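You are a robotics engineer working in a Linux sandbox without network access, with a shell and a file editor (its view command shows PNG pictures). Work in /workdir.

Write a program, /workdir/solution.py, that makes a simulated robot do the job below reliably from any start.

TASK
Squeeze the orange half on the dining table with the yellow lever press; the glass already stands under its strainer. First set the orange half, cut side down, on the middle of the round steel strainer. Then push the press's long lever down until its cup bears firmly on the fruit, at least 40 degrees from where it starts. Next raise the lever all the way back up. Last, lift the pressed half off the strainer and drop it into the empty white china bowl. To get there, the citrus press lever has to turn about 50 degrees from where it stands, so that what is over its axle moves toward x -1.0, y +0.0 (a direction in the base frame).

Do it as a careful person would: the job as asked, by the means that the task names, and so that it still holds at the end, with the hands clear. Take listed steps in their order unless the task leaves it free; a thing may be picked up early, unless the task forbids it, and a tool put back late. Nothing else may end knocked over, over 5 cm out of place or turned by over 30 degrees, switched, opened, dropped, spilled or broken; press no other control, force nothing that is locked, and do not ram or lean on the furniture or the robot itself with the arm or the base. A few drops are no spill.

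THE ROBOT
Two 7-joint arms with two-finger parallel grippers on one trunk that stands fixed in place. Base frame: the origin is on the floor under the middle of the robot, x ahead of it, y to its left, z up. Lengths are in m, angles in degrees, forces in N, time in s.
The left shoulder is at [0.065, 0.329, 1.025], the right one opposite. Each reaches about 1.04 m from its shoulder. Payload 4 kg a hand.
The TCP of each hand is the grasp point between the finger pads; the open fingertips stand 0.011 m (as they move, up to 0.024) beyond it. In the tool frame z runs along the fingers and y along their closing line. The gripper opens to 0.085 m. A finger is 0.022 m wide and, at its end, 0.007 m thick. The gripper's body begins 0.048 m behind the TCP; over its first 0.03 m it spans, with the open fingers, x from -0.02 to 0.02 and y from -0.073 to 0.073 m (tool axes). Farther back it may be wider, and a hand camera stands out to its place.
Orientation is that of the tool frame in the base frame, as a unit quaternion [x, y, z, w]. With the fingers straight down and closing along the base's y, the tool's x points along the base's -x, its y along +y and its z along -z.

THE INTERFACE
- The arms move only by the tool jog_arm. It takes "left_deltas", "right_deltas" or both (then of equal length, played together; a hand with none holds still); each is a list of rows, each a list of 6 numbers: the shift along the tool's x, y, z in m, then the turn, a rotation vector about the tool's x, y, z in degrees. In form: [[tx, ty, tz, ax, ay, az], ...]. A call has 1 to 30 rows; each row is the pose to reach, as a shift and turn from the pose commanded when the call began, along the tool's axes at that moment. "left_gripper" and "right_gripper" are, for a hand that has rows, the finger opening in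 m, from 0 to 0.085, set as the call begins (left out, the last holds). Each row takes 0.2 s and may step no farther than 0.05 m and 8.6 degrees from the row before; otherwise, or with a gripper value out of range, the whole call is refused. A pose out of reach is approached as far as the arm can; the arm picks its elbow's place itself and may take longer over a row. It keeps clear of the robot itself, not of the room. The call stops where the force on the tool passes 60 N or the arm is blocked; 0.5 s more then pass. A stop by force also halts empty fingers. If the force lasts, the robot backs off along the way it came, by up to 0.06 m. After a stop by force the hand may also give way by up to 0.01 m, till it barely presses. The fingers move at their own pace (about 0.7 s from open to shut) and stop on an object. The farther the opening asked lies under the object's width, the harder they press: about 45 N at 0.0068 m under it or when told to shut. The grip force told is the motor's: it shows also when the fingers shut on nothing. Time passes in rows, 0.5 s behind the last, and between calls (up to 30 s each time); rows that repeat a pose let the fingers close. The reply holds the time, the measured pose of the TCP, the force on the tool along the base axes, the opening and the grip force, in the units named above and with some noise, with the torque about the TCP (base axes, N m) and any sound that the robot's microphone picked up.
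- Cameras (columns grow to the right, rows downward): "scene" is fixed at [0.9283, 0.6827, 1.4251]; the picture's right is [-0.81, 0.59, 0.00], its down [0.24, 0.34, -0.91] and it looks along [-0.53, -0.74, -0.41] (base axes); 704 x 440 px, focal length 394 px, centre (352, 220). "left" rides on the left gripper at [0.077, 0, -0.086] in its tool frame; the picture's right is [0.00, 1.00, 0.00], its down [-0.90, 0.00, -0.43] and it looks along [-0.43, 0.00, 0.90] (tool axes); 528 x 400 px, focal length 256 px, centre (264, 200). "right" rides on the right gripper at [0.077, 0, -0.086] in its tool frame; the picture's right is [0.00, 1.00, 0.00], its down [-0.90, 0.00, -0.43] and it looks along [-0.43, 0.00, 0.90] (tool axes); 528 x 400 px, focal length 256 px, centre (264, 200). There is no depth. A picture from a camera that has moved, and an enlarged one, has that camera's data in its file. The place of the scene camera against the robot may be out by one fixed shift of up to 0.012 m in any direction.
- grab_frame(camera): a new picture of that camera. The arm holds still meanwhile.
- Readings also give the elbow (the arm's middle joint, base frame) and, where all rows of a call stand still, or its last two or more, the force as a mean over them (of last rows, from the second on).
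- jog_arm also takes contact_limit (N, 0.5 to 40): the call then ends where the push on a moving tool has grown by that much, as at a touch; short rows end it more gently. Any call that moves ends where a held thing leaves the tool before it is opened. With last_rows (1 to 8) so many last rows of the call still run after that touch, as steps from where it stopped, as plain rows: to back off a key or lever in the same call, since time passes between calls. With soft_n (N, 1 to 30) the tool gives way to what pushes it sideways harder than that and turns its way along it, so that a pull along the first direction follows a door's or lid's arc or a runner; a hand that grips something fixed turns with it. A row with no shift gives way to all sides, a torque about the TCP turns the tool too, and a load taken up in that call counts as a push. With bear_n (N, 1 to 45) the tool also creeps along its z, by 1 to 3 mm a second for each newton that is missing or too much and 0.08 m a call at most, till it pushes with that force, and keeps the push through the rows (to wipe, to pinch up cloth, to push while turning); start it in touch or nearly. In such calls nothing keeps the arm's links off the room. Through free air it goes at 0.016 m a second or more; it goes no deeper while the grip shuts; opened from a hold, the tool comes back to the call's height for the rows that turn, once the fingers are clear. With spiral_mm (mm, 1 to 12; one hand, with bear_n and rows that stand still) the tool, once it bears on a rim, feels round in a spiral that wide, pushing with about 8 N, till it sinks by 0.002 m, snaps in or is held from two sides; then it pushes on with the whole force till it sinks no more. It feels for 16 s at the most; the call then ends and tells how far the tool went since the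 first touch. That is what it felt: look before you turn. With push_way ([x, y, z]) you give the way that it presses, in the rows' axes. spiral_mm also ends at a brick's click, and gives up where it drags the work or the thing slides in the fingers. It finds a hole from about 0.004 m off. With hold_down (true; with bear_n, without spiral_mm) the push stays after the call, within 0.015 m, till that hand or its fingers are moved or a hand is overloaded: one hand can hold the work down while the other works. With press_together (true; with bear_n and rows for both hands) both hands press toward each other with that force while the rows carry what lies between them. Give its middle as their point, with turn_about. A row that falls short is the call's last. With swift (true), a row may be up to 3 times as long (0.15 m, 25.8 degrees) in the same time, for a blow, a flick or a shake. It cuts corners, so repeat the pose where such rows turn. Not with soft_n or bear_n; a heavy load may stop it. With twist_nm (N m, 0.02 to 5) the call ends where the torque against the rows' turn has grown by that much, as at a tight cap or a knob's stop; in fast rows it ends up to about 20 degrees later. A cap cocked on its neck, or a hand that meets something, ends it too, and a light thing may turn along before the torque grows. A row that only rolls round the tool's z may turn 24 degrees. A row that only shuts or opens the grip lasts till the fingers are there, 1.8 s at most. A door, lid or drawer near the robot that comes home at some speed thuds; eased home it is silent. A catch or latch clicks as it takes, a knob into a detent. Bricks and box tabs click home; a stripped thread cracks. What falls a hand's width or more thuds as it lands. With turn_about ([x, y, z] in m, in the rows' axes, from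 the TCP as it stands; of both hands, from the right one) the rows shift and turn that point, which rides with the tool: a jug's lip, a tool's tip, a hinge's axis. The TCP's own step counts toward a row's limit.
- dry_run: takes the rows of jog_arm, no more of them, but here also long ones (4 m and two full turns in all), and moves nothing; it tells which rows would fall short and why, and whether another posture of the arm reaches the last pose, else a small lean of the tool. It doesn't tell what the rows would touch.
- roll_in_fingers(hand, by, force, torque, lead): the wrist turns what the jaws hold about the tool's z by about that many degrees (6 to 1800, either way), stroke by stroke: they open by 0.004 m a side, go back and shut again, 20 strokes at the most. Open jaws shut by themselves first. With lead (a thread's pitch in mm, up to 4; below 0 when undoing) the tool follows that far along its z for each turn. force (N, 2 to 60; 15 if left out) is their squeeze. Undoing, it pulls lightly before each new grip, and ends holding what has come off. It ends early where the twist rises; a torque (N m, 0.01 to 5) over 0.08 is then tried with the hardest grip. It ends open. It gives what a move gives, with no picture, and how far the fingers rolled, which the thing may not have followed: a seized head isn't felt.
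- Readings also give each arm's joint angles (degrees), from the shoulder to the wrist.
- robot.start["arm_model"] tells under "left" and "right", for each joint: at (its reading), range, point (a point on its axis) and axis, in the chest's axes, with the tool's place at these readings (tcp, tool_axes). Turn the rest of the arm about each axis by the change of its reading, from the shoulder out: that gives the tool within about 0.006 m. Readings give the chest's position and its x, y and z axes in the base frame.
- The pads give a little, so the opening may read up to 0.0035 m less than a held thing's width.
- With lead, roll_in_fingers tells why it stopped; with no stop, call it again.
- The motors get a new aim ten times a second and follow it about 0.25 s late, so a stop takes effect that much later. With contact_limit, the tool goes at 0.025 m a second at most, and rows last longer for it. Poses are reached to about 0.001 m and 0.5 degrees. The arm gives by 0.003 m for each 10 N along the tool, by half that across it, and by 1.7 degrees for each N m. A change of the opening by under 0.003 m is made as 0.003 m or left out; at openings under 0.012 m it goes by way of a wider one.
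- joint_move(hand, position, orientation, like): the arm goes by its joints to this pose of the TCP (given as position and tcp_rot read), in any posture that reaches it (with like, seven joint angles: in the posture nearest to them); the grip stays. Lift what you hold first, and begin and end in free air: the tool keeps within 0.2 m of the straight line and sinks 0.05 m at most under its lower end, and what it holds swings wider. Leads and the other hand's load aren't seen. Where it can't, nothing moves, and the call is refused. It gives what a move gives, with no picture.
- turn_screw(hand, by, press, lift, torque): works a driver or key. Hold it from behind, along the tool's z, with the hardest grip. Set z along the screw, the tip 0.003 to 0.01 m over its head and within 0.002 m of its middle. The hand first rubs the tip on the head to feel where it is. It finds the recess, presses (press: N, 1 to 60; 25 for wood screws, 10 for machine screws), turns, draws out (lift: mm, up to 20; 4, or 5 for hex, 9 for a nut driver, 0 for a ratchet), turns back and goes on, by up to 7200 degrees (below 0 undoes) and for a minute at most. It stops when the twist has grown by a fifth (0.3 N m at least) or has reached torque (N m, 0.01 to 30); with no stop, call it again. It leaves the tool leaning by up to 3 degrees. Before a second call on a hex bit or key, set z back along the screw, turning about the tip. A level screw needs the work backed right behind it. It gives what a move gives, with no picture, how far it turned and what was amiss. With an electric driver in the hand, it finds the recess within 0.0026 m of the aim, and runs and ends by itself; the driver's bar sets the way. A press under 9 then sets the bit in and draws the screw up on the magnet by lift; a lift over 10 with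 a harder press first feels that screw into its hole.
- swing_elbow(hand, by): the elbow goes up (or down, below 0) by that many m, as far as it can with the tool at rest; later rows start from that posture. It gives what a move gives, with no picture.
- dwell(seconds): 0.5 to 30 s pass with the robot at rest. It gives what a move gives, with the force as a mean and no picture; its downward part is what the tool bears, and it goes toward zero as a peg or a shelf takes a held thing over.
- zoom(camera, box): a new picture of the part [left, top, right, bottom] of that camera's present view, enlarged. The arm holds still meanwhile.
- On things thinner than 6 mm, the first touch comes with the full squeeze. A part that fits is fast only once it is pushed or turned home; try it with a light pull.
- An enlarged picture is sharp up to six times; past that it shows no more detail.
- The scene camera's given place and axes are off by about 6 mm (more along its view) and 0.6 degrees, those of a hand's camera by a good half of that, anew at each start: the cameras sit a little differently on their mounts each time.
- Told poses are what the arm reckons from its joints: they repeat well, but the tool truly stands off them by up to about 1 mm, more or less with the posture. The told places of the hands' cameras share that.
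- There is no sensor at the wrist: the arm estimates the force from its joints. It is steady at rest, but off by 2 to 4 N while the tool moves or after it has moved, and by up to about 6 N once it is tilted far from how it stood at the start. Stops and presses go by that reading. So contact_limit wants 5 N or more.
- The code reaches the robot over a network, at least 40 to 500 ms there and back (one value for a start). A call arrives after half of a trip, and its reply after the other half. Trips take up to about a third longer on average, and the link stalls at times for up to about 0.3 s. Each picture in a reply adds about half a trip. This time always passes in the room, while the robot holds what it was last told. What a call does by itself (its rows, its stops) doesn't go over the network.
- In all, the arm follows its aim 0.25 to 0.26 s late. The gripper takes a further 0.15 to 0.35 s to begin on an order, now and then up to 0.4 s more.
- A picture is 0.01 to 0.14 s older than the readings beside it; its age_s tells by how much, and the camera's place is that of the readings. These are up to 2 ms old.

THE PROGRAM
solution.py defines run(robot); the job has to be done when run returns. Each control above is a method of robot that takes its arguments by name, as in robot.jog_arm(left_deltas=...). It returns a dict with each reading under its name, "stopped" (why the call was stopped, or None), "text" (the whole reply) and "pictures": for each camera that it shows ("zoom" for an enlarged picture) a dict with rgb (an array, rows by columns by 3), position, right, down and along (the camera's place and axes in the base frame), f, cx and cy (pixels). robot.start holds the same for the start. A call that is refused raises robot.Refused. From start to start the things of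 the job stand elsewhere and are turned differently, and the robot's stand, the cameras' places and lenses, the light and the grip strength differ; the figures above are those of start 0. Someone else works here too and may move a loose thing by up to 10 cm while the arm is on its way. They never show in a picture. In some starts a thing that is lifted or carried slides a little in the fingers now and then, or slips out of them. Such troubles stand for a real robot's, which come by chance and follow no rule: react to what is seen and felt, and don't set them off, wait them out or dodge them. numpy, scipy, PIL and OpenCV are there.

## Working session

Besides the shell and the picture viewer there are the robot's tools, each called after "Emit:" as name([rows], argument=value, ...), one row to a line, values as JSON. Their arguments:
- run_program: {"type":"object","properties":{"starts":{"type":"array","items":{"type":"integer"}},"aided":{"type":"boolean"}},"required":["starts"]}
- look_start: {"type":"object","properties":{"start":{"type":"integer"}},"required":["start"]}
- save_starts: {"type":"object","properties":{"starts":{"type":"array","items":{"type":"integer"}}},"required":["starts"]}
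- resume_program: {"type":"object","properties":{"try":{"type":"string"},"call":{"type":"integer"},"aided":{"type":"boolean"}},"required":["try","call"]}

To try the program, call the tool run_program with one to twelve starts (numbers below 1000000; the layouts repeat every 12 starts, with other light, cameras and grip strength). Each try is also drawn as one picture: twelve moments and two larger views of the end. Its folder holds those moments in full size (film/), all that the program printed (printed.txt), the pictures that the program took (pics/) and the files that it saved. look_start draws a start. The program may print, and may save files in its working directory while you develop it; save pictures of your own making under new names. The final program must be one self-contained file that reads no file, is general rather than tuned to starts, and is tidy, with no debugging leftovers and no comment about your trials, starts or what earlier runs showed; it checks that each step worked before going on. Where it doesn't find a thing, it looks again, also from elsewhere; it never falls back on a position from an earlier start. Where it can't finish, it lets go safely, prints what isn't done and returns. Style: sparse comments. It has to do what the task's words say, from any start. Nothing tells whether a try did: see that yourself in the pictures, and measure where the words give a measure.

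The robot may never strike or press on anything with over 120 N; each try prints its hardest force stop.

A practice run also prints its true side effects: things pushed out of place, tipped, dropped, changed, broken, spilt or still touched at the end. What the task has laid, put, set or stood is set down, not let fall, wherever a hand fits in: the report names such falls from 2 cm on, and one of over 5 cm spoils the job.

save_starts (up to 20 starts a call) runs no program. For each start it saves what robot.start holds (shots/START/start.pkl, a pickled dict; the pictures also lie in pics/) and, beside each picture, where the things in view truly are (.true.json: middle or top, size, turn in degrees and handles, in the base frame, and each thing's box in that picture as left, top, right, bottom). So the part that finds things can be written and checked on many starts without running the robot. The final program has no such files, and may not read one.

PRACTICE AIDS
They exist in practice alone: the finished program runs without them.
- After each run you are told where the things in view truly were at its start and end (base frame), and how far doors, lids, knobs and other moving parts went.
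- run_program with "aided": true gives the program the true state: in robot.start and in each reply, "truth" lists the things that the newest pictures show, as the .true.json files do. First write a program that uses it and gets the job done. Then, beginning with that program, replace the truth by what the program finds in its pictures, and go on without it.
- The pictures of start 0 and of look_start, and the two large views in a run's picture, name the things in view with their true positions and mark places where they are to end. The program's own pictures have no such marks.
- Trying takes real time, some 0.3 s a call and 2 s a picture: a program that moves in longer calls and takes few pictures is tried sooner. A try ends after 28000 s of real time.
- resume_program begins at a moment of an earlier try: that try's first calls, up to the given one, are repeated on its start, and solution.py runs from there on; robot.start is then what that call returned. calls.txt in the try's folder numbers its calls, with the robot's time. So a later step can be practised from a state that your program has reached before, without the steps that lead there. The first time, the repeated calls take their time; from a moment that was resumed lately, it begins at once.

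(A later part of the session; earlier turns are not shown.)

```bash
cd /workdir; wc -l dev/s1_vision.py dev/s2_job.py; sed 's/array//g; s/np.float64//g' runs/011_start1/trace.txt | cut -c1-230
```

```text
  387 dev/s1_vision.py
  620 dev/s2_job.py
 1007 total
       fit_mount [-0.9 -2.4 -4.1  0.6  1.4 -0.4] 0.08s
       fit_mount [-0.6 -1.3 -2.2 -0.8  0.1  0. ] 0.07s
1 14.9 l survey 0 [0.374, 0.2844, 1.1295] F [1.5, -0.9, 0.2] w 0.0851 0.1 q [-79, 42, -140, 114, 48, 80, 130]   
2 16.7 r survey 6 [0.3734, -0.2847, 1.1298] F [0.7, -3.3, -0.1] w 0.0851 0.0 q [-94, 35, -140, 114, 40, 70, 143]   
3    pic 3 left survey
4    pic 4 right survey
       find_press (([ 0.677, -0.074,  0.962]), ([-0.5, 59.4]), 'err', ([-2.6, -3.8,  1.8]), 0.5) 0.73s
       find_fruit (([0.5  , 0.176, 0.792]), 0.1, 'err', (([ 0.5, -1.5,  1.6]), 0)) 0.07s
       find_bowl (([0.672, 0.244, 0.792]), [0.677, 0.255, 0.829]) 0.07s
       find_bowl (([0.678, 0.253, 0.792]), [0.677, 0.255, 0.829]) 0.07s
5 21.3 r travel<survey 14 [0.5545, -0.3131, 1.0305] F [1.4, -4.1, 0.7] w 0.0851 0.1 q [-73, 98, -104, 102, 29, 46, 152]   
6    pic 5 right survey
       fit ((([ 0.679, -0.071,  0.96 ]), ([-0.1, 59.3]), 'err', ([-0.6, -0.7, -0.1]), 0.5), ([-1.7, -1.9, -4.1,  6.5,  7.4, -2.2, -0.8, -1.7, -2.1, -5.4,  1.5, -0.9]), {'base': 0.72, 'funnel': 0.43, 'strip a': 0.8, 'strip b': 0.91
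7 23.9 l travel<pick_from_table 8 [0.4396, 0.1766, 0.9714] F [0.7, 0.6, -1.4] w 0.0851 0.0 q [-30, 22, -78, 120, 56, 50, 100]   
8    pic 6 left pick_from_table<pick
       find_bowl (None, [0.677, 0.255, 0.829]) 0.07s
       find_fruit (([0.499, 0.177, 0.79 ]), 0.2, 'err', (([ 0.3, -0.3, -0.2]), 0)) 0.04s
10 26.3 l travel<pick_from_table 6 [0.4949, 0.1764, 0.863] F [1.5, -1.2, -0.8] w 0.0851 0.1 q [-2, 42, -52, 139, 120, 63, 36]   
11    pic 7 left pick_from_table<pick
       find_fruit (([0.5  , 0.177, 0.79 ]), 0.1, 'err', (([ 0.7, -0.3,  0.4]), 0)) 0.03s
12 27.5 l pick_from_table<pick 2 [0.4944, 0.1772, 0.8428] F [1.7, -0.5, -0.6] w 0.0851 0.0 q [0, 46, -50, 140, 124, 66, 33]   
13 29.7 l pick_from_table<pick 8 [0.4954, 0.1769, 0.8129] F [2.4, -0.2, 0.4] w 0.0851 0.1 q [2, 53, -47, 140, 128, 71, 29]   
14 32.2 l close_on_fruit<pick_from_table 4 [0.4959, 0.1773, 0.8132] F [2.2, 0.3, 0.9] w 0.0651 25.1 q [2, 52, -47, 140, 128, 71, 29]   
15 34.0 l pick_from_table<pick 6 [0.4954, 0.176, 0.8635] F [1.5, -0.7, -2.5] w 0.0651 24.8 q [-1, 42, -51, 138, 120, 62, 36]   
16 37.4 l travel<set_on_strainer 14 [0.5568, -0.0707, 1.0388] F [1.4, 0.0, -2.3] w 0.0651 25.1 q [23, 41, -56, 85, 82, 73, 82]   
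17    pic 8 left measure_press<set_on_strainer
18    pic 9 right measure_press<set_on_strainer
       fit_press ((([ 0.68, -0.07,  0.96]), ([-0. , 59.7]), 'err', ([-0.4,  0.3, -0.3]), 0.5), {'base': 0.74, 'funnel': 0.18, 'cup': 0.64, 'hub': 0.2, 'rod': 0.51, 'handle': 0.49, 'rim': 0.4}) 0.07s
       fit_fruit ((([ 0.569, -0.07 ,  1.016]), 4.5, 'err', (([ 5. , -0.6,  0.1]), 0)), 0.69) 0.01s
19 40.0 l set_on_strainer<load 8 [0.6322, -0.0695, 1.0178] F [1.1, 0.1, -1.9] w 0.0651 24.6 q [21, 47, -54, 77, 85, 69, 89]   
20    pic 10 left set_on_strainer<load
       fit_fruit ((([ 0.644, -0.069,  0.995]), 4.3, 'err', (([ 5.6, -0.1, -0.3]), 0)), 0.8) 0.01s
21 41.7 l set_on_strainer<load 5 [0.6682, -0.0701, 0.9933] F [-0.7, -0.3, -1.1] w 0.0651 24.7 q [21, 51, -52, 73, 87, 67, 90]   
22    pic 11 left set_on_strainer<load
23 43.5 l set_on_strainer<load 4 [0.6678, -0.0701, 0.9835] F [0.7, -0.5, 1.4] w 0.0651 24.7 q [21, 51, -51, 74, 87, 66, 89]  stopped in row 4 (left hand): the force on the tool changed by as much as was asked; the c 
24 45.3 l set_on_strainer<load 4 [0.6678, -0.0701, 0.9836] F [0.9, -0.3, 1.2] w 0.0801 0.0 q [21, 51, -51, 74, 87, 66, 89]   
25 47.3 l set_on_strainer<load 7 [0.6253, -0.0706, 1.0257] F [2.5, -1.1, -0.7] w 0.0801 0.0 q [22, 46, -53, 77, 83, 69, 89]   
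26 49.1 l load 4 [0.6254, -0.0704, 1.0258] F [2.4, -1.2, -0.7] w 0.0851 0.0 q [22, 46, -53, 77, 83, 69, 89]   
27 50.5 l travel<load 4 [0.5589, -0.0694, 1.0391] F [1.6, -0.8, -1.1] w 0.0851 0.0 q [24, 40, -56, 85, 81, 73, 82]   
28    pic 12 left search<load
29    pic 13 right search<load
       find_bowl (None, [0.677, 0.255, 0.829]) 0.07s
       find_fruit (([ 0.672, -0.07 ,  0.96 ]), 0.1, 'err', (([-1.3,  0.1,  0.4]), 0)) 0.13s
30 52.0 l travel<pick_from_strainer 2 [0.5582, -0.0699, 1.0386] F [1.2, -0.9, -1.0] w 0.0851 0.1 q [24, 40, -56, 85, 81, 73, 82]   
31 53.6 l pick_from_strainer<pick 4 [0.5584, -0.0696, 1.0383] F [1.2, 0.6, -0.8] w 0.0801 0.1 q [24, 40, -55, 85, 81, 73, 82]   
32 55.0 l pick_from_strainer<pick 4 [0.6247, -0.0691, 1.0252] F [2.2, -2.0, 0.3] w 0.0801 0.0 q [22, 45, -52, 77, 83, 69, 89]   
33    pic 14 left pick_from_strainer<pick
34    pic 15 right pick_from_strainer<pick
       fit_fruit ((([ 0.671, -0.07 ,  0.961]), 1.3, 'err', (([-2.3,  0.4,  0.7]), 0)), 0.63) 0.01s
35 56.2 l pick_from_strainer<pick 2 [0.6409, -0.0698, 1.0089] F [1.8, -1.4, -0.4] w 0.0801 0.1 q [21, 48, -53, 76, 85, 68, 89]   
36 58.6 l pick_from_strainer<pick 9 [0.6669, -0.0705, 0.9833] F [0.7, -2.1, -0.9] w 0.0801 0.1 q [21, 51, -51, 74, 87, 66, 89]   
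37 60.9 l close_on_fruit<pick_from_strainer 4 [0.6664, -0.0707, 0.9835] F [0.9, -2.0, -0.6] w 0.0651 24.2 q [21, 51, -51, 74, 87, 66, 89]   
38 63.1 l pick_from_strainer<pick 8 [0.6232, -0.0699, 1.0266] F [1.6, -1.4, -2.4] w 0.0651 24.2 q [22, 46, -54, 77, 83, 70, 89]   
39 64.5 l pick_from_strainer<pick 4 [0.5587, -0.0687, 1.0384] F [2.3, -1.0, -2.6] w 0.0651 24.6 q [24, 40, -55, 86, 82, 73, 82]   
40 65.6 l travel<set_on_strainer 2 [0.5584, -0.0703, 1.0392] F [1.9, -0.7, -2.3] w 0.0651 24.7 q [23, 40, -56, 85, 81, 72, 82]   
41    pic 16 left measure_press<set_on_strainer
42    pic 17 right measure_press<set_on_strainer
       fit_press ((([ 0.679, -0.071,  0.96 ]), ([-0.2, 59. ]), 'err', ([-0.8, -0.9,  0.3]), 0.5), {'base': 0.68, 'funnel': 0.32, 'cup': 0.59, 'hub': 0.28, 'rod': 0.56, 'handle': 0.42, 'rim': 0.44}) 0.07s
       fit_fruit ((([ 0.572, -0.07 ,  1.016]), 4.6, 'err', (([ 5.7, -0.5,  0.8]), 0)), 0.67) 0.01s
43 68.2 l set_on_strainer<load 8 [0.6304, -0.0707, 1.0189] F [1.7, -0.9, -0.9] w 0.0651 21.0 q [22, 46, -52, 77, 84, 68, 89]   
44    pic 18 left set_on_strainer<load
       fit_fruit ((([ 0.644, -0.07 ,  0.996]), 4.8, 'err', (([ 5.5, -0.6,  0. ]), 0)), 0.81) 0.01s
45 69.9 l set_on_strainer<load 5 [0.6651, -0.0704, 0.9936] F [1.4, -1.6, -1.4] w 0.0651 21.2 q [21, 50, -51, 74, 86, 66, 90]   
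46    pic 19 left set_on_strainer<load
47 71.8 l set_on_strainer<load 4 [0.6663, -0.0717, 0.9837] F [0.7, -0.2, 0.1] w 0.0651 21.3 q [22, 51, -50, 74, 87, 65, 89]  stopped in row 4 (left hand): the force on the tool changed by as much as was asked; the c 
48 73.5 l set_on_strainer<load 4 [0.6659, -0.0714, 0.9832] F [0.5, -0.5, -0.5] w 0.0803 0.1 q [22, 51, -50, 74, 87, 65, 89]   
49 75.5 l set_on_strainer<load 7 [0.6225, -0.0705, 1.026] F [1.5, -1.9, -0.2] w 0.0803 0.0 q [22, 45, -52, 78, 82, 69, 89]   
50 77.3 l load 4 [0.6228, -0.0705, 1.025] F [1.2, -1.2, 0.0] w 0.0851 0.0 q [22, 45, -52, 78, 82, 69, 89]   
51 78.7 l travel<load 4 [0.5585, -0.0714, 1.0399] F [2.3, 0.0, -0.4] w 0.0851 0.1 q [24, 40, -54, 85, 80, 72, 83]   
52    pic 20 left search<load
53    pic 21 right search<load
       find_bowl (None, [0.677, 0.255, 0.829]) 0.07s
       find_fruit (([ 0.672, -0.072,  0.961]), 0.4, 'err', (([-0.7,  0.2,  0.6]), 0)) 0.03s
54    pic 22 left measure_press<squeeze
55    pic 23 right measure_press<squeeze
       fit_press ((([ 0.679, -0.07 ,  0.96 ]), ([-0.1, 59.1]), 'err', ([-0.7, -0.4,  0.2]), 0.5), {'base': 0.68, 'funnel': 0.41, 'cup': 0.61, 'hub': 0.52, 'rod': 0.56, 'handle': 0.38, 'rim': 0.5}) 0.07s
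56 81.5 l travel<steady_press 7 [0.4899, 0.0294, 0.9648] F [0.6, -1.4, 0.3] w 0.0851 0.1 q [-17, 39, -77, 112, 72, 43, 125]   
57 83.7 l steady_press<squeeze 4 [0.4899, 0.029, 0.9648] F [0.6, -1.4, 0.4] w 0.0 25.6 q [-17, 39, -77, 112, 72, 43, 125]   
58 85.5 l steady_press<squeeze 6 [0.5511, -0.0226, 0.8489] F [-0.5, -1.6, -0.5] w 0.0 25.3 q [-2, 54, -60, 104, 91, 38, 113]   
59 87.2 l steady_press<squeeze 5 [0.5522, -0.0219, 0.8367] F [1.2, -0.9, 2.1] w 0.0 25.2 q [-2, 55, -60, 105, 94, 38, 112]  stopped in row 5 (left hand): the force on the tool changed by as much as was asked; the c 
60 88.4 l bear_down<steady_press 3 [0.5521, -0.0218, 0.8365] F [0.1, 2.8, 14.1] w 0.0 23.6 q [-2, 55, -59, 105, 95, 38, 110]   
61 89.4 l bear_down<steady_press 2 [0.5521, -0.0218, 0.8365] F [-1.1, 4.3, 20.4] w 0.0 24.0 q [-2, 55, -59, 106, 96, 38, 110]   
62 90.2 l bear_down<steady_press 1 [0.552, -0.0218, 0.8365] F [-2.0, 5.3, 23.7] w 0.0 24.2 q [-2, 55, -59, 106, 96, 38, 110]   
63 93.8 r travel<grip_handle 11 [0.6154, -0.1763, 1.2804] F [1.7, -3.5, 0.6] w 0.0851 0.0 q [-46, 60, -97, 63, 0, 66, 94]   
64    pic 24 right grip_handle<squeeze
       fit_press ((([ 0.678, -0.07 ,  0.96 ]), ([-0.4, 59.5]), 'err', ([-1.5, -0.3,  0.1]), 0.6), {'base': 0.04, 'cup': 0.45, 'hub': 0.67, 'rod': 0.55, 'handle': 0.65, 'rim': 0.71}) 0.04s
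65 95.1 r grip_handle<squeeze 3 [0.6246, -0.1173, 1.269] F [0.6, -2.7, 0.6] w 0.0851 0.0 q [-40, 60, -95, 65, 0, 59, 93]   
66 98.3 r grip_handle<squeeze 13 [0.6316, -0.0711, 1.2566] F [1.4, -4.1, -0.6] w 0.0851 0.0 q [-36, 59, -93, 67, 1, 53, 92]   
67 100.5 r grip_handle<squeeze 4 [0.6318, -0.0713, 1.2567] F [0.9, -2.6, -0.3] w 0.0255 34.3 q [-36, 59, -93, 67, 1, 53, 92]   
68 105.9 r swing<push_down 24 [0.518, -0.0711, 1.1155] F [2.5, -7.4, 9.9] w 0.0255 33.6 q [-51, 79, -99, 116, 23, 11, 125] ('oF', [-3.0, 6.8, 24.1])  
       lever 41.4 force 10.2
       lever 41.4 force 10.2
69 106.9 r swing<push_down 2 [0.5135, -0.0712, 1.1011] F [1.1, -6.2, 8.7] w 0.0255 33.9 q [-51, 81, -98, 117, 26, 9, 128] ('oF', [-3.3, 7.1, 24.6])  
       lever 44.8 force 8.7
70 107.9 r swing<push_down 2 [0.51, -0.0712, 1.087] F [1.8, -8.0, 9.0] w 0.0255 33.8 q [-51, 84, -96, 119, 29, 8, 131] ('oF', [-2.3, 6.2, 23.4])  
       lever 48.0 force 9.2
71 109.0 r swing<push_down 2 [0.5075, -0.0707, 1.0727] F [1.4, -8.7, 8.3] w 0.0255 33.7 q [-51, 86, -95, 120, 32, 6, 134] ('oF', [-3.5, 7.4, 25.0])  
       lever 51.2 force 8.4
72 110.0 r swing<push_down 2 [0.5059, -0.0709, 1.0578] F [3.8, -6.1, 8.8] w 0.0255 33.4 q [-51, 89, -94, 121, 35, 5, 137] ('oF', [-2.7, 6.6, 23.9])  
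       lever 54.5 force 9.1
73 111.0 r swing<push_down 2 [0.5049, -0.0709, 1.0438] F [2.4, -8.3, 11.1] w 0.0255 34.5 q [-51, 92, -93, 121, 39, 5, 140] ('oF', [-2.7, 6.6, 24.0])  
       lever 57.6 force 11.2
74 112.0 r swing<push_down 2 [0.5046, -0.0705, 1.0353] F [-0.3, -6.2, 21.4] w 0.026 33.7 q [-51, 94, -92, 121, 41, 5, 142] ('oF', [-3.0, 7.1, 24.4])  
       lever 59.5 force 21.4
75 113.0 r swing<push_down 2 [0.5048, -0.0708, 1.0328] F [0.5, -5.9, 33.3] w 0.0264 34.0 q [-51, 96, -92, 121, 42, 5, 143] ('oF', [-2.3, 6.4, 23.6])  
       lever 60.1 force 33.3
76 113.8 r swing<push_down 1 [0.505, -0.0707, 1.0327] F [-0.9, -7.2, 36.7] w 0.0268 33.9 q [-51, 96, -92, 121, 43, 5, 144] ('oF', [-2.1, 6.3, 23.3])  
       lever 60.1 force 36.7
77 116.8 r push_down<squeeze 0 [0.505, -0.0707, 1.0327] F [-0.8, -7.3, 36.7] w 0.0268 34.2 q [-51, 96, -92, 121, 43, 5, 144]   
       lever 60.1 force 36.7
78 123.5 r swing<raise_lever 30 [0.5908, -0.0705, 1.2265] F [-6.3, -7.6, -2.7] w 0.026 33.5 q [-42, 62, -98, 83, 4, 41, 101] ('oF', [-2.0, 5.3, 23.3])  
79 124.2 r swing<raise_lever 1 [0.5973, -0.0703, 1.2319] F [-6.1, -6.8, -1.3] w 0.026 33.9 q [-42, 62, -97, 81, 4, 43, 100] ('oF', [-2.2, 5.6, 23.8])  
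       lever 9.9 force -5.5
       lever 9.9 force -5.5
80 126.0 r swing<raise_lever 6 [0.6332, -0.0703, 1.2575] F [-11.8, -8.9, 0.2] w 0.026 34.0 q [-35, 60, -93, 65, 1, 55, 92] ('oF', [-1.7, 5.3, 23.2])  
       lever 0.1 force -10.1
81 127.0 r release_press<squeeze 2 [0.6332, -0.0703, 1.2576] F [-4.7, -5.9, 0.3] w 0.0255 33.6 q [-35, 60, -93, 66, 1, 55, 92]   
82 129.2 r release_press<squeeze 4 [0.6334, -0.0702, 1.2571] F [-2.2, -3.5, 0.0] w 0.0851 0.0 q [-35, 60, -93, 65, 1, 55, 92]   
83 131.4 r release_press<squeeze 7 [0.62, -0.1767, 1.2822] F [2.2, -1.9, 0.4] w 0.0851 0.1 q [-44, 60, -96, 60, -1, 68, 93]   
84 133.3 l release_press<squeeze 7 [0.5512, -0.0224, 0.8484] F [0.4, -1.7, 0.1] w 0.0 26.0 q [-2, 54, -60, 105, 94, 37, 111]   
85 135.2 l release_press<squeeze 6 [0.4936, 0.0268, 0.9663] F [2.0, -1.8, 0.5] w 0.0 25.4 q [-17, 40, -77, 111, 72, 42, 125]   
86 137.3 l release_press<squeeze 4 [0.4936, 0.0267, 0.9662] F [2.0, -1.8, 0.5] w 0.0851 0.0 q [-17, 40, -77, 111, 72, 42, 125]   
87 140.9 r travel<release_press 11 [0.5565, -0.3083, 1.0302] F [0.2, -2.3, 1.8] w 0.0851 0.2 q [-73, 98, -103, 102, 28, 45, 153]   
88 142.9 l travel<release_press 7 [0.5575, -0.0703, 1.0394] F [2.0, -0.8, -0.5] w 0.0851 0.0 q [25, 39, -52, 85, 79, 71, 83]   
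89    pic 25 left measure_press<squeeze
90    pic 26 right measure_press<squeeze
       fit_press ((([ 0.68 , -0.071,  0.96 ]), ([-0.1, 59.3]), 'err', ([-0.4, -0.5, -0. ]), 0.4), {'base': 0.67, 'funnel': 0.36, 'cup': 0.68, 'hub': 0.32, 'rod': 0.56, 'handle': 0.44, 'rim': 0.45}) 0.08s
91    pic 27 left search<unload
92    pic 28 right search<unload
       find_bowl (None, [0.677, 0.255, 0.829]) 0.07s
       find_fruit (([ 0.675, -0.072,  0.959]), 0.8, 'err', (([ 2.7, -0. , -0.4]), 0)) 0.13s
93 144.8 l travel<pick_from_strainer 2 [0.558, -0.07, 1.0392] F [0.9, -1.7, -0.7] w 0.0851 0.1 q [25, 39, -52, 85, 79, 71, 82]   
94 146.4 l pick_from_strainer<pick 4 [0.5579, -0.0702, 1.0394] F [1.0, -1.8, -0.7] w 0.0801 0.1 q [25, 39, -52, 85, 79, 71, 82]   
95 147.8 l pick_from_strainer<pick 4 [0.6287, -0.0724, 1.0241] F [2.7, -2.5, -0.8] w 0.0801 0.1 q [23, 45, -51, 77, 82, 68, 90]   
96    pic 29 left pick_from_strainer<pick
97    pic 30 right pick_from_strainer<pick
       fit_fruit ((([ 0.672, -0.072,  0.959]), 2.4, 'err', (([-0.5,  1.1,  0. ]), 0)), 0.62) 0.01s
98 149.1 l pick_from_strainer<pick 2 [0.642, -0.0713, 1.006] F [0.6, -2.9, 0.2] w 0.0801 0.0 q [23, 47, -49, 76, 83, 66, 89]   
99 151.5 l pick_from_strainer<pick 9 [0.6688, -0.0717, 0.9819] F [0.3, -1.1, 1.2] w 0.0801 0.1 q [22, 51, -49, 74, 86, 65, 89]   
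100 153.8 l close_on_fruit<pick_from_strainer 4 [0.6678, -0.0717, 0.983] F [0.8, -1.4, 3.3] w 0.0651 27.6 q [22, 51, -49, 74, 86, 65, 89]   
101 155.9 l pick_from_strainer<pick 8 [0.6242, -0.0707, 1.0242] F [1.9, -0.1, -0.2] w 0.0651 27.9 q [23, 44, -51, 78, 82, 68, 89]   
102 157.3 l pick_from_strainer<pick 4 [0.5584, -0.0698, 1.0396] F [1.6, -1.3, 0.1] w 0.0651 26.9 q [25, 39, -53, 85, 80, 71, 82]   
103 160.8 l travel<set_in_bowl 14 [0.5679, 0.2529, 1.0408] F [1.1, -1.8, 0.4] w 0.0651 27.5 q [-43, 24, -75, 108, 57, 45, 120]   
104    pic 31 left set_in_bowl<unload
       find_bowl (([0.678, 0.253, 0.79 ]), [0.677, 0.255, 0.829]) 0.07s
105 163.0 l travel<set_in_bowl 7 [0.6777, 0.2522, 0.9498] F [1.0, -2.4, 0.2] w 0.0651 27.6 q [-19, 52, -62, 69, 53, 73, 141]   
106    pic 32 left set_in_bowl<unload
       find_bowl (([0.678, 0.256, 0.79 ]), [0.677, 0.255, 0.829]) 0.07s
107 164.8 l set_in_bowl<unload 5 [0.6783, 0.2559, 0.8856] F [2.1, -0.9, -0.9] w 0.0651 27.2 q [-20, 56, -61, 75, 57, 67, 137]   
108 168.8 l set_in_bowl<unload 19 [0.6782, 0.2561, 0.8264] F [1.6, -1.0, 0.5] w 0.0651 21.6 q [-20, 60, -57, 79, 61, 60, 134]  stopped in row 17 (left hand): the force on the tool changed by as much as was asked; the  
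109 170.6 l set_in_bowl<unload 4 [0.6781, 0.2559, 0.8268] F [2.3, -0.5, 1.3] w 0.0851 0.0 q [-20, 60, -57, 79, 60, 60, 133]   
110 172.8 l set_in_bowl<unload 8 [0.6782, 0.2552, 0.9511] F [1.6, -0.7, 0.3] w 0.0851 0.2 q [-19, 52, -62, 69, 52, 74, 142]   
111 174.7 l travel<set_in_bowl 6 [0.608, 0.2559, 1.0697] F [-0.4, -2.3, 0.9] w 0.0851 0.1 q [-23, 41, -68, 67, 44, 86, 144]   
112 176.0 l unload 4 [0.6081, 0.2559, 1.0692] F [-0.3, -2.3, 0.9] w 0.0851 0.0 q [-23, 41, -68, 67, 44, 86, 144]   
113    pic 33 left search<unload
114    pic 34 right search<unload
       find_bowl (([0.675, 0.256, 0.79 ]), [0.677, 0.255, 0.829]) 0.07s
       find_fruit (([0.676, 0.255, 0.788]), 0.4, 'err', (([ 2.8,  0.4, -4.8]), 0)) 0.04s
```

View /workdir/runs/011_start1/film.png

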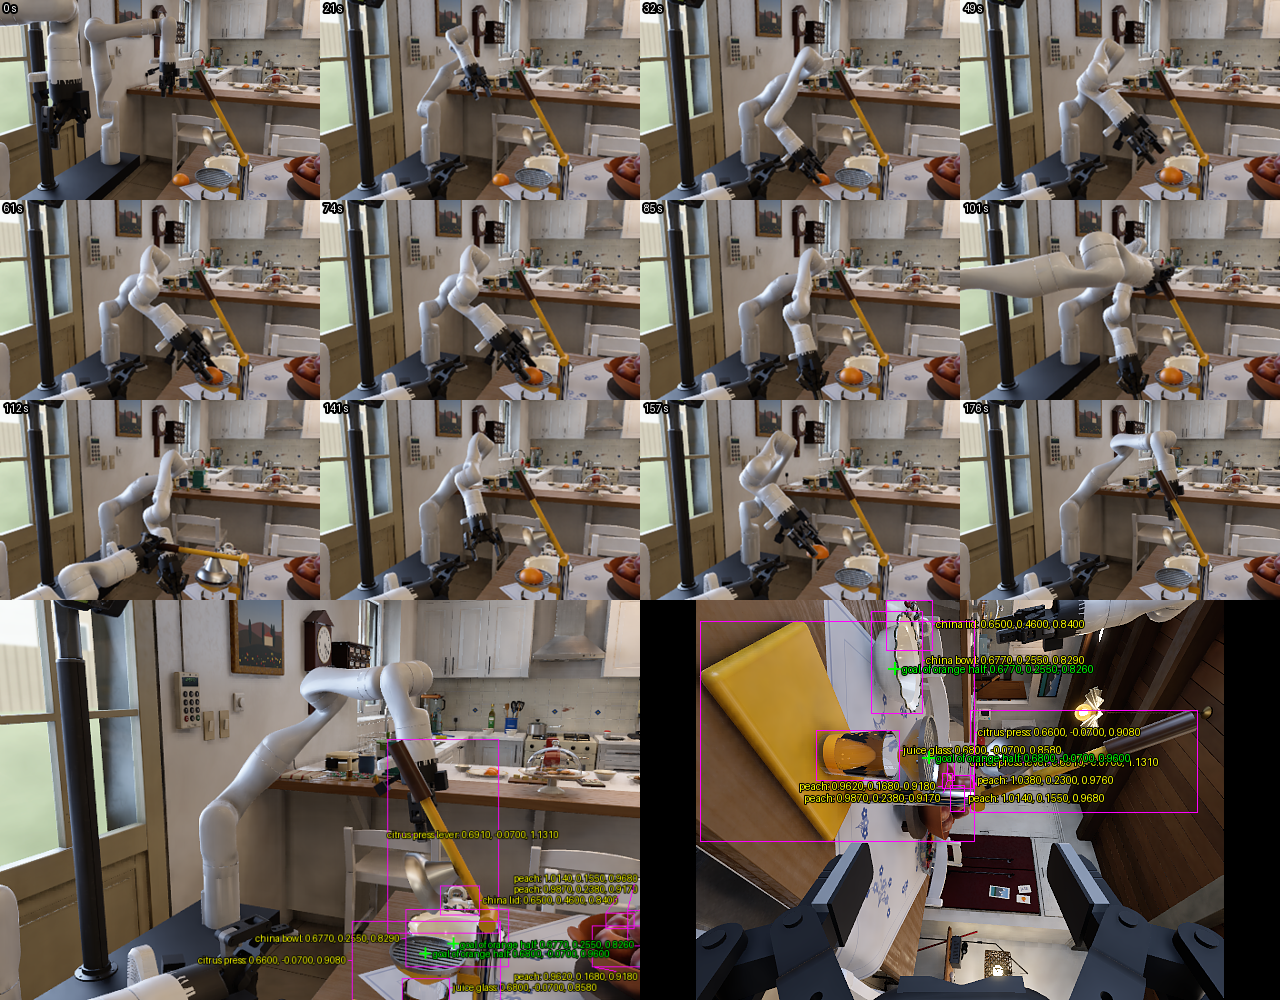

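```bash
cd /workdir; cat dev/s1_vision.py
```

```text
"""Squeeze an orange half in a lever press, then put the pressed half into the bowl.

The hand on the fruit's side carries the fruit and steadies the press; the other works the lever.
Things are located by fitting their known shapes to the hand cameras' pictures.
"""
import copy
from collections import defaultdict, namedtuple

import cv2
import numpy as np
from scipy.ndimage import map_coordinates
from scipy.spatial import cKDTree
from scipy.spatial.transform import Rotation

X, Y, Z = np.eye(3)
ORIGIN = np.zeros(3)

# The press's own frame: on the table under the strainer's middle, x toward the column.
BASE_X, BASE_Y, BASE_TOP = (-0.151, 0.109), 0.085, 0.0205
STRAINER_TOP, STRAINER_RADIUS = 0.170, 0.0564
PIVOT = np.array([0.085, 0.0, 0.243])
LEVER_UP = np.radians(60)
HANDLE_GRIP = 0.26
FRUIT_RADIUS, FRUIT_HEIGHT = 0.036, 0.032
BOWL_RADIUS, BOWL_HEIGHT, BOWL_FLOOR = 0.098, 0.074, 0.006

YELLOWNESS = np.array([0.0, 1.0, -1.0])
ORANGENESS = np.array([1.0, -0.6, -0.4])
BRIGHTNESS = np.array([0.33, 0.34, 0.33])
COLOUR = {"base": YELLOWNESS, "funnel": YELLOWNESS, "hub": YELLOWNESS, "rod": YELLOWNESS,
          "fruit": ORANGENESS, "strip a": BRIGHTNESS, "strip b": BRIGHTNESS}


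# ---------------------------------------------------------------- geometry

def unit(vector):
    return vector / np.linalg.norm(vector)


def turn(rotvec):
    return Rotation.from_rotvec(rotvec).as_matrix()


def ring(centre, axis, radius, count=40):
    a = unit(np.cross(axis, Y if abs(axis[1]) < 0.9 else X))
    t = np.linspace(0, 2 * np.pi, count, endpoint=False)[:, None]
    return centre + radius * (np.cos(t) * a + np.sin(t) * np.cross(axis, a))


def lathe(origin, axis, profile, steps=1):
    """Points on a body of revolution given as (height, radius) pairs."""
    at = np.linspace(0, len(profile) - 1, (len(profile) - 1) * steps + 1)
    heights, radii = (np.interp(at, range(len(profile)), column) for column in np.transpose(profile))
    return np.vstack([ring(origin + h * axis, axis, r) for h, r in zip(heights, radii)])


def grid(xs, ys, z):
    return np.stack(np.broadcast_arrays(xs[:, None], ys[None, :], z), -1)


def patch(centre, reach, step):
    steps = np.arange(-reach, reach + step / 2, step)
    return centre + grid(steps, steps, 0.0)


BALL = np.vstack([ring(np.sin(a) * Z, Z, np.cos(a), 16) for a in np.linspace(-np.pi / 2, np.pi / 2, 9)])
BASE = np.vstack([0.0102 * BALL + [x, y, 0.0102]
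                  for x in (BASE_X[0] + 0.0102, BASE_X[1] - 0.0102) for y in (0.0102 - BASE_Y, BASE_Y - 0.0102)])
RIM = lathe(ORIGIN, Z, [(0.1695, STRAINER_RADIUS), (0.1766, STRAINER_RADIUS)])
FUNNEL = lathe(ORIGIN, Z, [(0.128, 0.011), (0.163, 0.055)])
HUB = lathe(PIVOT, Y, [(-0.019, 0.011), (0.019, 0.011)])
DOME = lathe(ORIGIN, Z, [(0.034 * np.sin(a) - 0.002, FRUIT_RADIUS * np.cos(a)) for a in np.linspace(0.06, 1.52, 12)])


class Press:
    """A pose of the press: x, y, table height, yaw and the lever's elevation."""

    def __init__(self, pose):
        self.pose = np.array(pose, float)
        self.origin, self.yaw, self.elevation = self.pose[:3], self.pose[3], self.pose[4]
        self.axes = turn(self.yaw * Z)
        self.table = self.origin[2]
        self.strainer = self.origin + STRAINER_TOP * Z

    def place(self, points):
        return self.origin + np.asarray(points) @ self.axes.T

    def local(self, points):
        return (points - self.origin) @ self.axes

    @staticmethod
    def lever_axes(elevation):
        """Along the lever, and the way that its end moves when it is raised."""
        c, s = np.cos(elevation), np.sin(elevation)
        return np.array([-c, 0, s]), np.array([s, 0, c])

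    def lever(self, elevation, steps=1):
        along, up = self.lever_axes(elevation)
        return (lathe(PIVOT, along, [(0, 0.0072), (0.196, 0.0072)], steps),
                lathe(PIVOT, along, [(0.196, 0.0126), (0.291, 0.0126)], steps),
                lathe(PIVOT + 0.085 * along, -up, [(0.0425, 0.0293), (0.0622, 0.0488)], steps))

    def parts(self):
        rod, handle, cup = self.lever(self.elevation)
        clouds = {"base": BASE, "funnel": FUNNEL, "hub": HUB, "rim": RIM, "rod": rod, "handle": handle, "cup": cup}
        return {name: self.place(cloud) for name, cloud in clouds.items()}

    def surface(self):
        base = grid(np.linspace(*BASE_X, 27), np.linspace(-BASE_Y, BASE_Y, 18), BASE_TOP).reshape(-1, 3)
        glass = lathe(ORIGIN, Z, [(BASE_TOP, 0.036), (0.14, 0.036), (0.165, STRAINER_RADIUS), (0.177, STRAINER_RADIUS)], 8)
        column = lathe(PIVOT[0] * X, Z, [(BASE_TOP, 0.018), (0.255, 0.018)], 16)
        return self.place(np.vstack([base, glass, column, *self.lever(self.elevation, 12)]))

    def floor(self, points):
        """Height of the table, or of the base plate, under these points."""
        x, y, _ = np.moveaxis(self.local(points), -1, 0)
        return self.table + BASE_TOP * ((x > BASE_X[0]) & (x < BASE_X[1]) & (abs(y) < BASE_Y))


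class Fruit(namedtuple("Fruit", "face axis")):
    """The middle of the cut face, and the direction from there to the peel's pole."""

    def cloud(self):
        return self.face + DOME @ Rotation.align_vectors(self.axis, Z)[0].as_matrix().T

    @property
    def tilt(self):
        return np.degrees(np.arccos(np.clip(self.axis[2], -1, 1)))


# ---------------------------------------------------------------- pictures

class View:
    """A picture with its camera."""

    def __init__(self, picture):
        self.told = np.array(picture["position"]), np.array([picture[k] for k in ("right", "down", "along")]).T
        self.eye, self.axes = self.told
        self.f = picture["f"]
        self.centre = np.array([picture["cx"], picture["cy"]]) - 0.5
        self.rgb = np.asarray(picture["rgb"], np.float32)
        self.size = np.array(self.rgb.shape[1::-1])

    def mounted(self, mount):
        """This view with the camera shifted and turned from its told place, along its own axes."""
        view, (eye, axes) = copy.copy(self), self.told
        view.eye, view.axes = eye + axes @ mount[:3], axes @ turn(mount[3:])
        return view

    def depth(self, points):
        return (points - self.eye) @ self.axes[:, 2]

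    def project(self, points):
        local = (points - self.eye) @ self.axes
        return self.centre + self.f * local[..., :2] / np.maximum(local[..., 2:], 1e-3)

    def shows(self, pixels):
        return ((pixels > 2) & (pixels < self.size - 3)).all(-1)

    def colours(self, pixels):
        at = np.moveaxis(pixels[..., ::-1], -1, 0)
        return np.stack([map_coordinates(self.rgb[..., c], at, order=1, mode="nearest") for c in range(3)], -1)

    def read(self, image, points):
        """Values of an image of this view at a 2-D array of points; 0 outside the picture."""
        return cv2.remap(image.astype(np.float32), self.project(points).astype(np.float32), None, cv2.INTER_LINEAR)

    def warm(self, hues, saturation):
        """Mask of saturated pixels whose hue lies in this range, from red (0) to yellow (1)."""
        r, g, b = np.moveaxis(cv2.blur(self.rgb, (3, 3)), -1, 0)
        hue = (g - b) / np.maximum(r - b, 1)
        return (hue > hues[0]) & (hue < hues[1]) & (r - b > saturation * r) & (r > 50)


class Outline:
    """Evenly spaced samples on the silhouette of a convex point cloud."""

    def __init__(self, view, cloud, spacing=4):
        pixels = view.project(cloud)
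        hull = cv2.convexHull(pixels.astype(np.float32), returnPoints=False)[:, 0]
        after = np.roll(hull, -1)
        sides = pixels[after] - pixels[hull]
        lengths = np.linalg.norm(sides, axis=1) + 1e-9
        ends = np.cumsum(lengths)
        at = np.linspace(0, ends[-1], int(np.clip(ends[-1] / spacing, 16, 300)), endpoint=False)
        k = np.searchsorted(ends, at, side="right")
        self.view, self.polygon = view, pixels[hull].astype(np.float32)
        self.first, self.second, self.share = hull[k], after[k], 1 - ((ends[k] - at) / lengths[k])[:, None]
        self.normals = (sides / lengths[:, None])[k] @ [[0, -1], [1, 0]]
        self.pixels = view.project(self.points(cloud))

    def points(self, cloud):
        return cloud[self.first] + (cloud[self.second] - cloud[self.first]) * self.share

    def shift(self, view, cloud):
        """How far each sample moves outward with this changed view and cloud."""
        return ((view.project(self.points(cloud)) - self.pixels) * self.normals).sum(1)

    def covers(self, pixels):
        return np.array([cv2.pointPolygonTest(self.polygon, tuple(p), True) > -1.5 for p in pixels.tolist()], bool)

    def edges(self, colour, reach):
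        """Offset and strength of the edge near each sample where `colour` falls (None: any change)."""
        steps = np.arange(-reach - 2, reach + 2.1, 0.5)
        profile = self.view.colours(self.pixels[:, None] + steps[:, None] * self.normals[:, None])
        drop = (profile[:, :-6] + profile[:, 1:-5] - profile[:, 5:-1] - profile[:, 6:]) / 2
        response = np.linalg.norm(drop, axis=-1) / 2 if colour is None else drop @ colour
        steps = steps[3:-3]
        best = (response * np.exp(-0.5 * (steps / reach) ** 2))[:, 1:-1].argmax(1) + 1
        before, peak, after = (response[np.arange(len(best)), best + k] for k in (-1, 0, 1))
        shift = 0.25 * (before - after) / np.minimum(before - 2 * peak + after, -1e-6)
        return steps[best] + np.clip(shift, -0.5, 0.5), peak * (peak >= np.maximum(before, after))


def fit(scene, guess, spread, reaches):
    """Fit the parameters of scene(parameters) -> [(view, {name: convex cloud})] to the pictures' edges.

    Returns the parameters and, by name, the share of each outline that lies on an edge.
    """
    guess, spread = np.array(guess, float), np.array(spread, float)
    now, seen = guess.copy(), defaultdict(float)
    for reach in reaches:
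        marks, weights, owners = [], [], []
        for k, (view, parts) in enumerate(scene(now)):
            outlines = {name: Outline(view, cloud) for name, cloud in parts.items() if view.depth(cloud).min() > 0.02}
            for name, outline in outlines.items():
                free = view.shows(outline.pixels)
                for other in outlines.values():
                    if other is not outline:
                        free &= ~other.covers(outline.pixels)
                offset, strength = outline.edges(COLOUR.get(name), reach)
                marks.append((k, name, outline, offset))
                weights.append(free * np.clip((strength - 6) / 25, 0, 1))
                owners.append(np.where(free, name, ""))
        if not marks:
            return now, seen

        def misfit(parameters):
            moved = scene(parameters)
            return np.concatenate([outline.shift(moved[k][0], moved[k][1][name]) - offset
                                   for k, name, outline, offset in marks])

        weight, owner, error = np.concatenate(weights), np.concatenate(owners), misfit(now)
        slope = np.array([(misfit(now + step) - error) * 100 for step in np.diag(spread / 100)]).T
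        change = np.zeros(len(now))
        for scale in np.geomspace(reach, max(0.6, reach / 5), 8):
            weighted = slope.T * weight / (1 + ((error + slope @ change) / scale) ** 2)
            change = -np.linalg.solve(weighted @ slope + np.eye(len(now)), weighted @ error + (now - guess) / spread)
        now += change * spread
    good = (weight > 0.15) & (abs(error + slope @ change) < 1.5)
    seen.update({name: good[owner == name].sum() / max((owner == name).sum(), 12) for name in set(owner)})
    return now, seen


def finger_strips(tool):
    """The light strips on the sides of the open fingers, which the hand's camera always sees."""
    return {name: tool.place([[0.0128, side * y, z] for y in (0.0431, 0.0483) for z in (-0.0277, 0.0058)])
            for name, side in (("strip a", -1), ("strip b", 1))}


def fit_mount(view, strips):
    """How a hand's camera truly sits on its mount; None where the strips aren't found."""
    steps = np.arange(-0.012, 0.0121, 0.001)
    shifts = np.stack(np.meshgrid(steps, steps, steps[::2]), -1).reshape(-1, 1, 3)
    score = 0
    for cloud in strips.values():
        outline = Outline(view, cloud, 8)
        pixels = view.project(outline.points(cloud) - shifts @ view.axes.T)
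        drop = (view.colours(pixels - 2 * outline.normals) - view.colours(pixels + 2 * outline.normals)) @ BRIGHTNESS
        score = score + np.clip(drop, -10, 30).sum(1)
    guess = [*shifts[score.argmax(), 0], 0, 0, 0]
    mount, seen = fit(lambda p: [(view.mounted(p), strips)], guess, [0.004] * 6, (4, 3, 2, 2))
    return mount if min(seen["strip a"], seen["strip b"]) > 0.4 else None


def fit_press(views, guess, spread, reaches=(8, 5, 3, 3)):
    """The press near a guess, and how well each of its parts is seen."""
    def scene(pose):
        parts = Press(pose).parts()
        return [(view, parts) for view in views]

    pose, seen = fit(scene, guess.pose, spread, reaches)
    return Press(pose), seen


def find_press(views):
    """Search the space before the robot for the yellow base plate, then fit the whole press."""
    step = 0.008
    window = patch(ORIGIN, 22 * step, step)
    kernels = {}
    for yaw in np.radians(np.arange(-48, 49, 8)):
        x, y, _ = np.moveaxis(abs(window @ turn(yaw * Z)), -1, 0)
        outside = np.maximum(x - (BASE_X[1] - BASE_X[0]) / 2, y - BASE_Y)
        kernels[yaw] = (outside < 0) * 1.0 - ((outside > 0.004) & (outside < 0.03))
    yellow = [view.warm((0.56, 0.95), 0.55) - 0.3 for view in views]
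    best = (-np.inf,)
    for height in np.arange(0.55, 1.02, 0.01):
        points = grid(np.arange(0.3, 1.1, step), np.arange(-0.7, 0.7, step), height)
        plan = sum(view.read(mask, points) for view, mask in zip(views, yellow))
        for yaw, kernel in kernels.items():
            score = cv2.filter2D(plan, -1, kernel, borderType=cv2.BORDER_CONSTANT)
            if score.max() > best[0]:
                best = score.max(), points.reshape(-1, 3)[score.argmax()], yaw
    _, middle, yaw = best
    guess = Press([*(middle - turn(yaw * Z) @ [np.mean(BASE_X), 0, BASE_TOP / 2]), yaw, LEVER_UP])
    press, seen = fit_press(views, guess, [0.02, 0.02, 0.02, 0.1, 0.02], (12, 8, 5, 4))
    return press if seen["base"] > 0.3 else None


def fit_fruit(views, guess, spread):
    """The fruit near a guess, and how well it is seen; spread is (sideways, height, tilt)."""
    across = ring(ORIGIN, guess.axis, 1, 4)[:2]
    cloud = guess.cloud() - guess.face

    def scene(p):
        return [(view, {"fruit": p[:3] + cloud @ turn(p[3:] @ across).T}) for view in views]

    size = views[0].f * FRUIT_RADIUS / max(views[0].depth(guess.face), 0.1)
    reaches = np.geomspace(max(0.4 * size, 6), 3, 5).round()
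    p, seen = fit(scene, [*guess.face, 0, 0], np.repeat(spread, (2, 1, 2)), reaches)
    return Fruit(p[:3], turn(p[3:] @ across) @ guess.axis), seen["fruit"]


def fruit_spots(view, places, count=3):
    """Those of the places where the view shows an orange blob of the fruit's size."""
    places = places[view.shows(view.project(places)) & (view.depth(places) > 0.06)]
    if not len(places):
        return []
    centres = places + 0.012 * Z
    rays = centres - view.eye
    first = np.cross(rays, view.axes[:, 1])
    first, second = (a / np.linalg.norm(a, axis=1, keepdims=True) for a in (first, np.cross(rays, first)))
    t = np.linspace(0, 2 * np.pi, 16, endpoint=False)[:, None]
    around = np.cos(t) * first[:, None] + np.sin(t) * second[:, None]
    inner, outer = centres[:, None] + 0.022 * around, centres[:, None] + 0.040 * around
    orangeness = cv2.blur(view.rgb, (3, 3)) @ ORANGENESS
    contrast = np.clip(view.read(orangeness, inner) - view.read(orangeness, outer), -60, 60).mean(1)
    score = contrast * view.read(view.warm((0.3, 0.76), 0.6), inner).mean(1)
    pixels, spots = view.project(places), []
    while len(spots) < count and score.max() > 10:
        best = score.argmax()
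        spots.append(places[best])
        score[np.linalg.norm(pixels - pixels[best], axis=1) < view.f * FRUIT_RADIUS / view.depth(places[best])] = 0
    return spots


def find_fruit(views, places):
    """The fruit resting at one of the places, on its cut side or on its peel; the first view is searched."""
    best, best_seen = None, 0.5
    for spot in fruit_spots(views[0], places):
        fruit, seen = fit_fruit(views, Fruit(spot, Z), (0.02, 0.002, 0.02))
        if seen > 0.85:
            return fruit
        if seen + 0.1 > best_seen:
            best, best_seen = fruit, seen + 0.1
        ray = spot + 0.012 * Z - views[0].eye
        face = views[0].eye + ray * (1 + 0.012 / ray[2]) + 0.008 * Z
        for lean in ring(ORIGIN, Z, 0.55, 6):
            fruit, seen = fit_fruit(views, Fruit(face, unit(lean - Z)), (0.02, 0.002, 0.4))
            if seen > best_seen and fruit.tilt > 90:
                best, best_seen = fruit, seen
    return best


def find_bowl(view, table):
    """The middle of the bowl's foot: in the plane of its rim it is a plain white disc with a dark edge."""
    step = 0.003
    points = grid(np.arange(0.3, 1.15, step), np.arange(-0.8, 0.8, step), table + BOWL_HEIGHT)
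    known = cv2.erode(~view.warm((0.3, 0.6), 0.75) * 1.0, np.ones((5, 5)))
    known[int(view.centre[1] + 0.12 * view.f):] = 0  # the fingers
    known = (view.read(known, points) > 0.99).astype(np.float32)
    rgb = view.read(view.rgb, points) + 1
    grey = (rgb @ BRIGHTNESS).astype(np.float32)
    marked = grey < 0.75 * cv2.morphologyEx(grey, cv2.MORPH_CLOSE, np.ones((7, 7)))
    plain = known * ((rgb.min(-1) > 0.55 * rgb.max(-1)) & (grey > 0.35 * np.percentile(view.rgb, 97)) & ~marked)
    darkest = cv2.erode(grey, np.ones((3, 3)))
    edged = visible = 0
    for way in ring(ORIGIN, Z, 1, 48)[:, :2]:
        flange, edge = (tuple(-np.round(way * r / step).astype(int)) for r in (BOWL_RADIUS - 0.012, BOWL_RADIUS))
        drop = 1 - np.roll(darkest, edge, (0, 1)) / np.roll(grey, flange, (0, 1))
        both = np.roll(known, edge, (0, 1)) * np.roll(known, flange, (0, 1))
        edged = edged + both * np.roll(plain, flange, (0, 1)) * np.clip(drop / 0.15 - 0.3, 0, 1) / 48
        visible = visible + both / 48
    disc = np.linalg.norm(patch(ORIGIN, 28 * step, step), axis=-1) < BOWL_RADIUS - 0.015
    white, inside = (cv2.filter2D(m, -1, disc / disc.sum(), borderType=cv2.BORDER_CONSTANT) for m in (plain, known))
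    score = edged / np.maximum(visible, 0.7) * (white / np.maximum(inside, 0.5)) ** 2
    return points.reshape(-1, 3)[score.argmax()] - BOWL_HEIGHT * Z if score.max() > 0.8 else None
```

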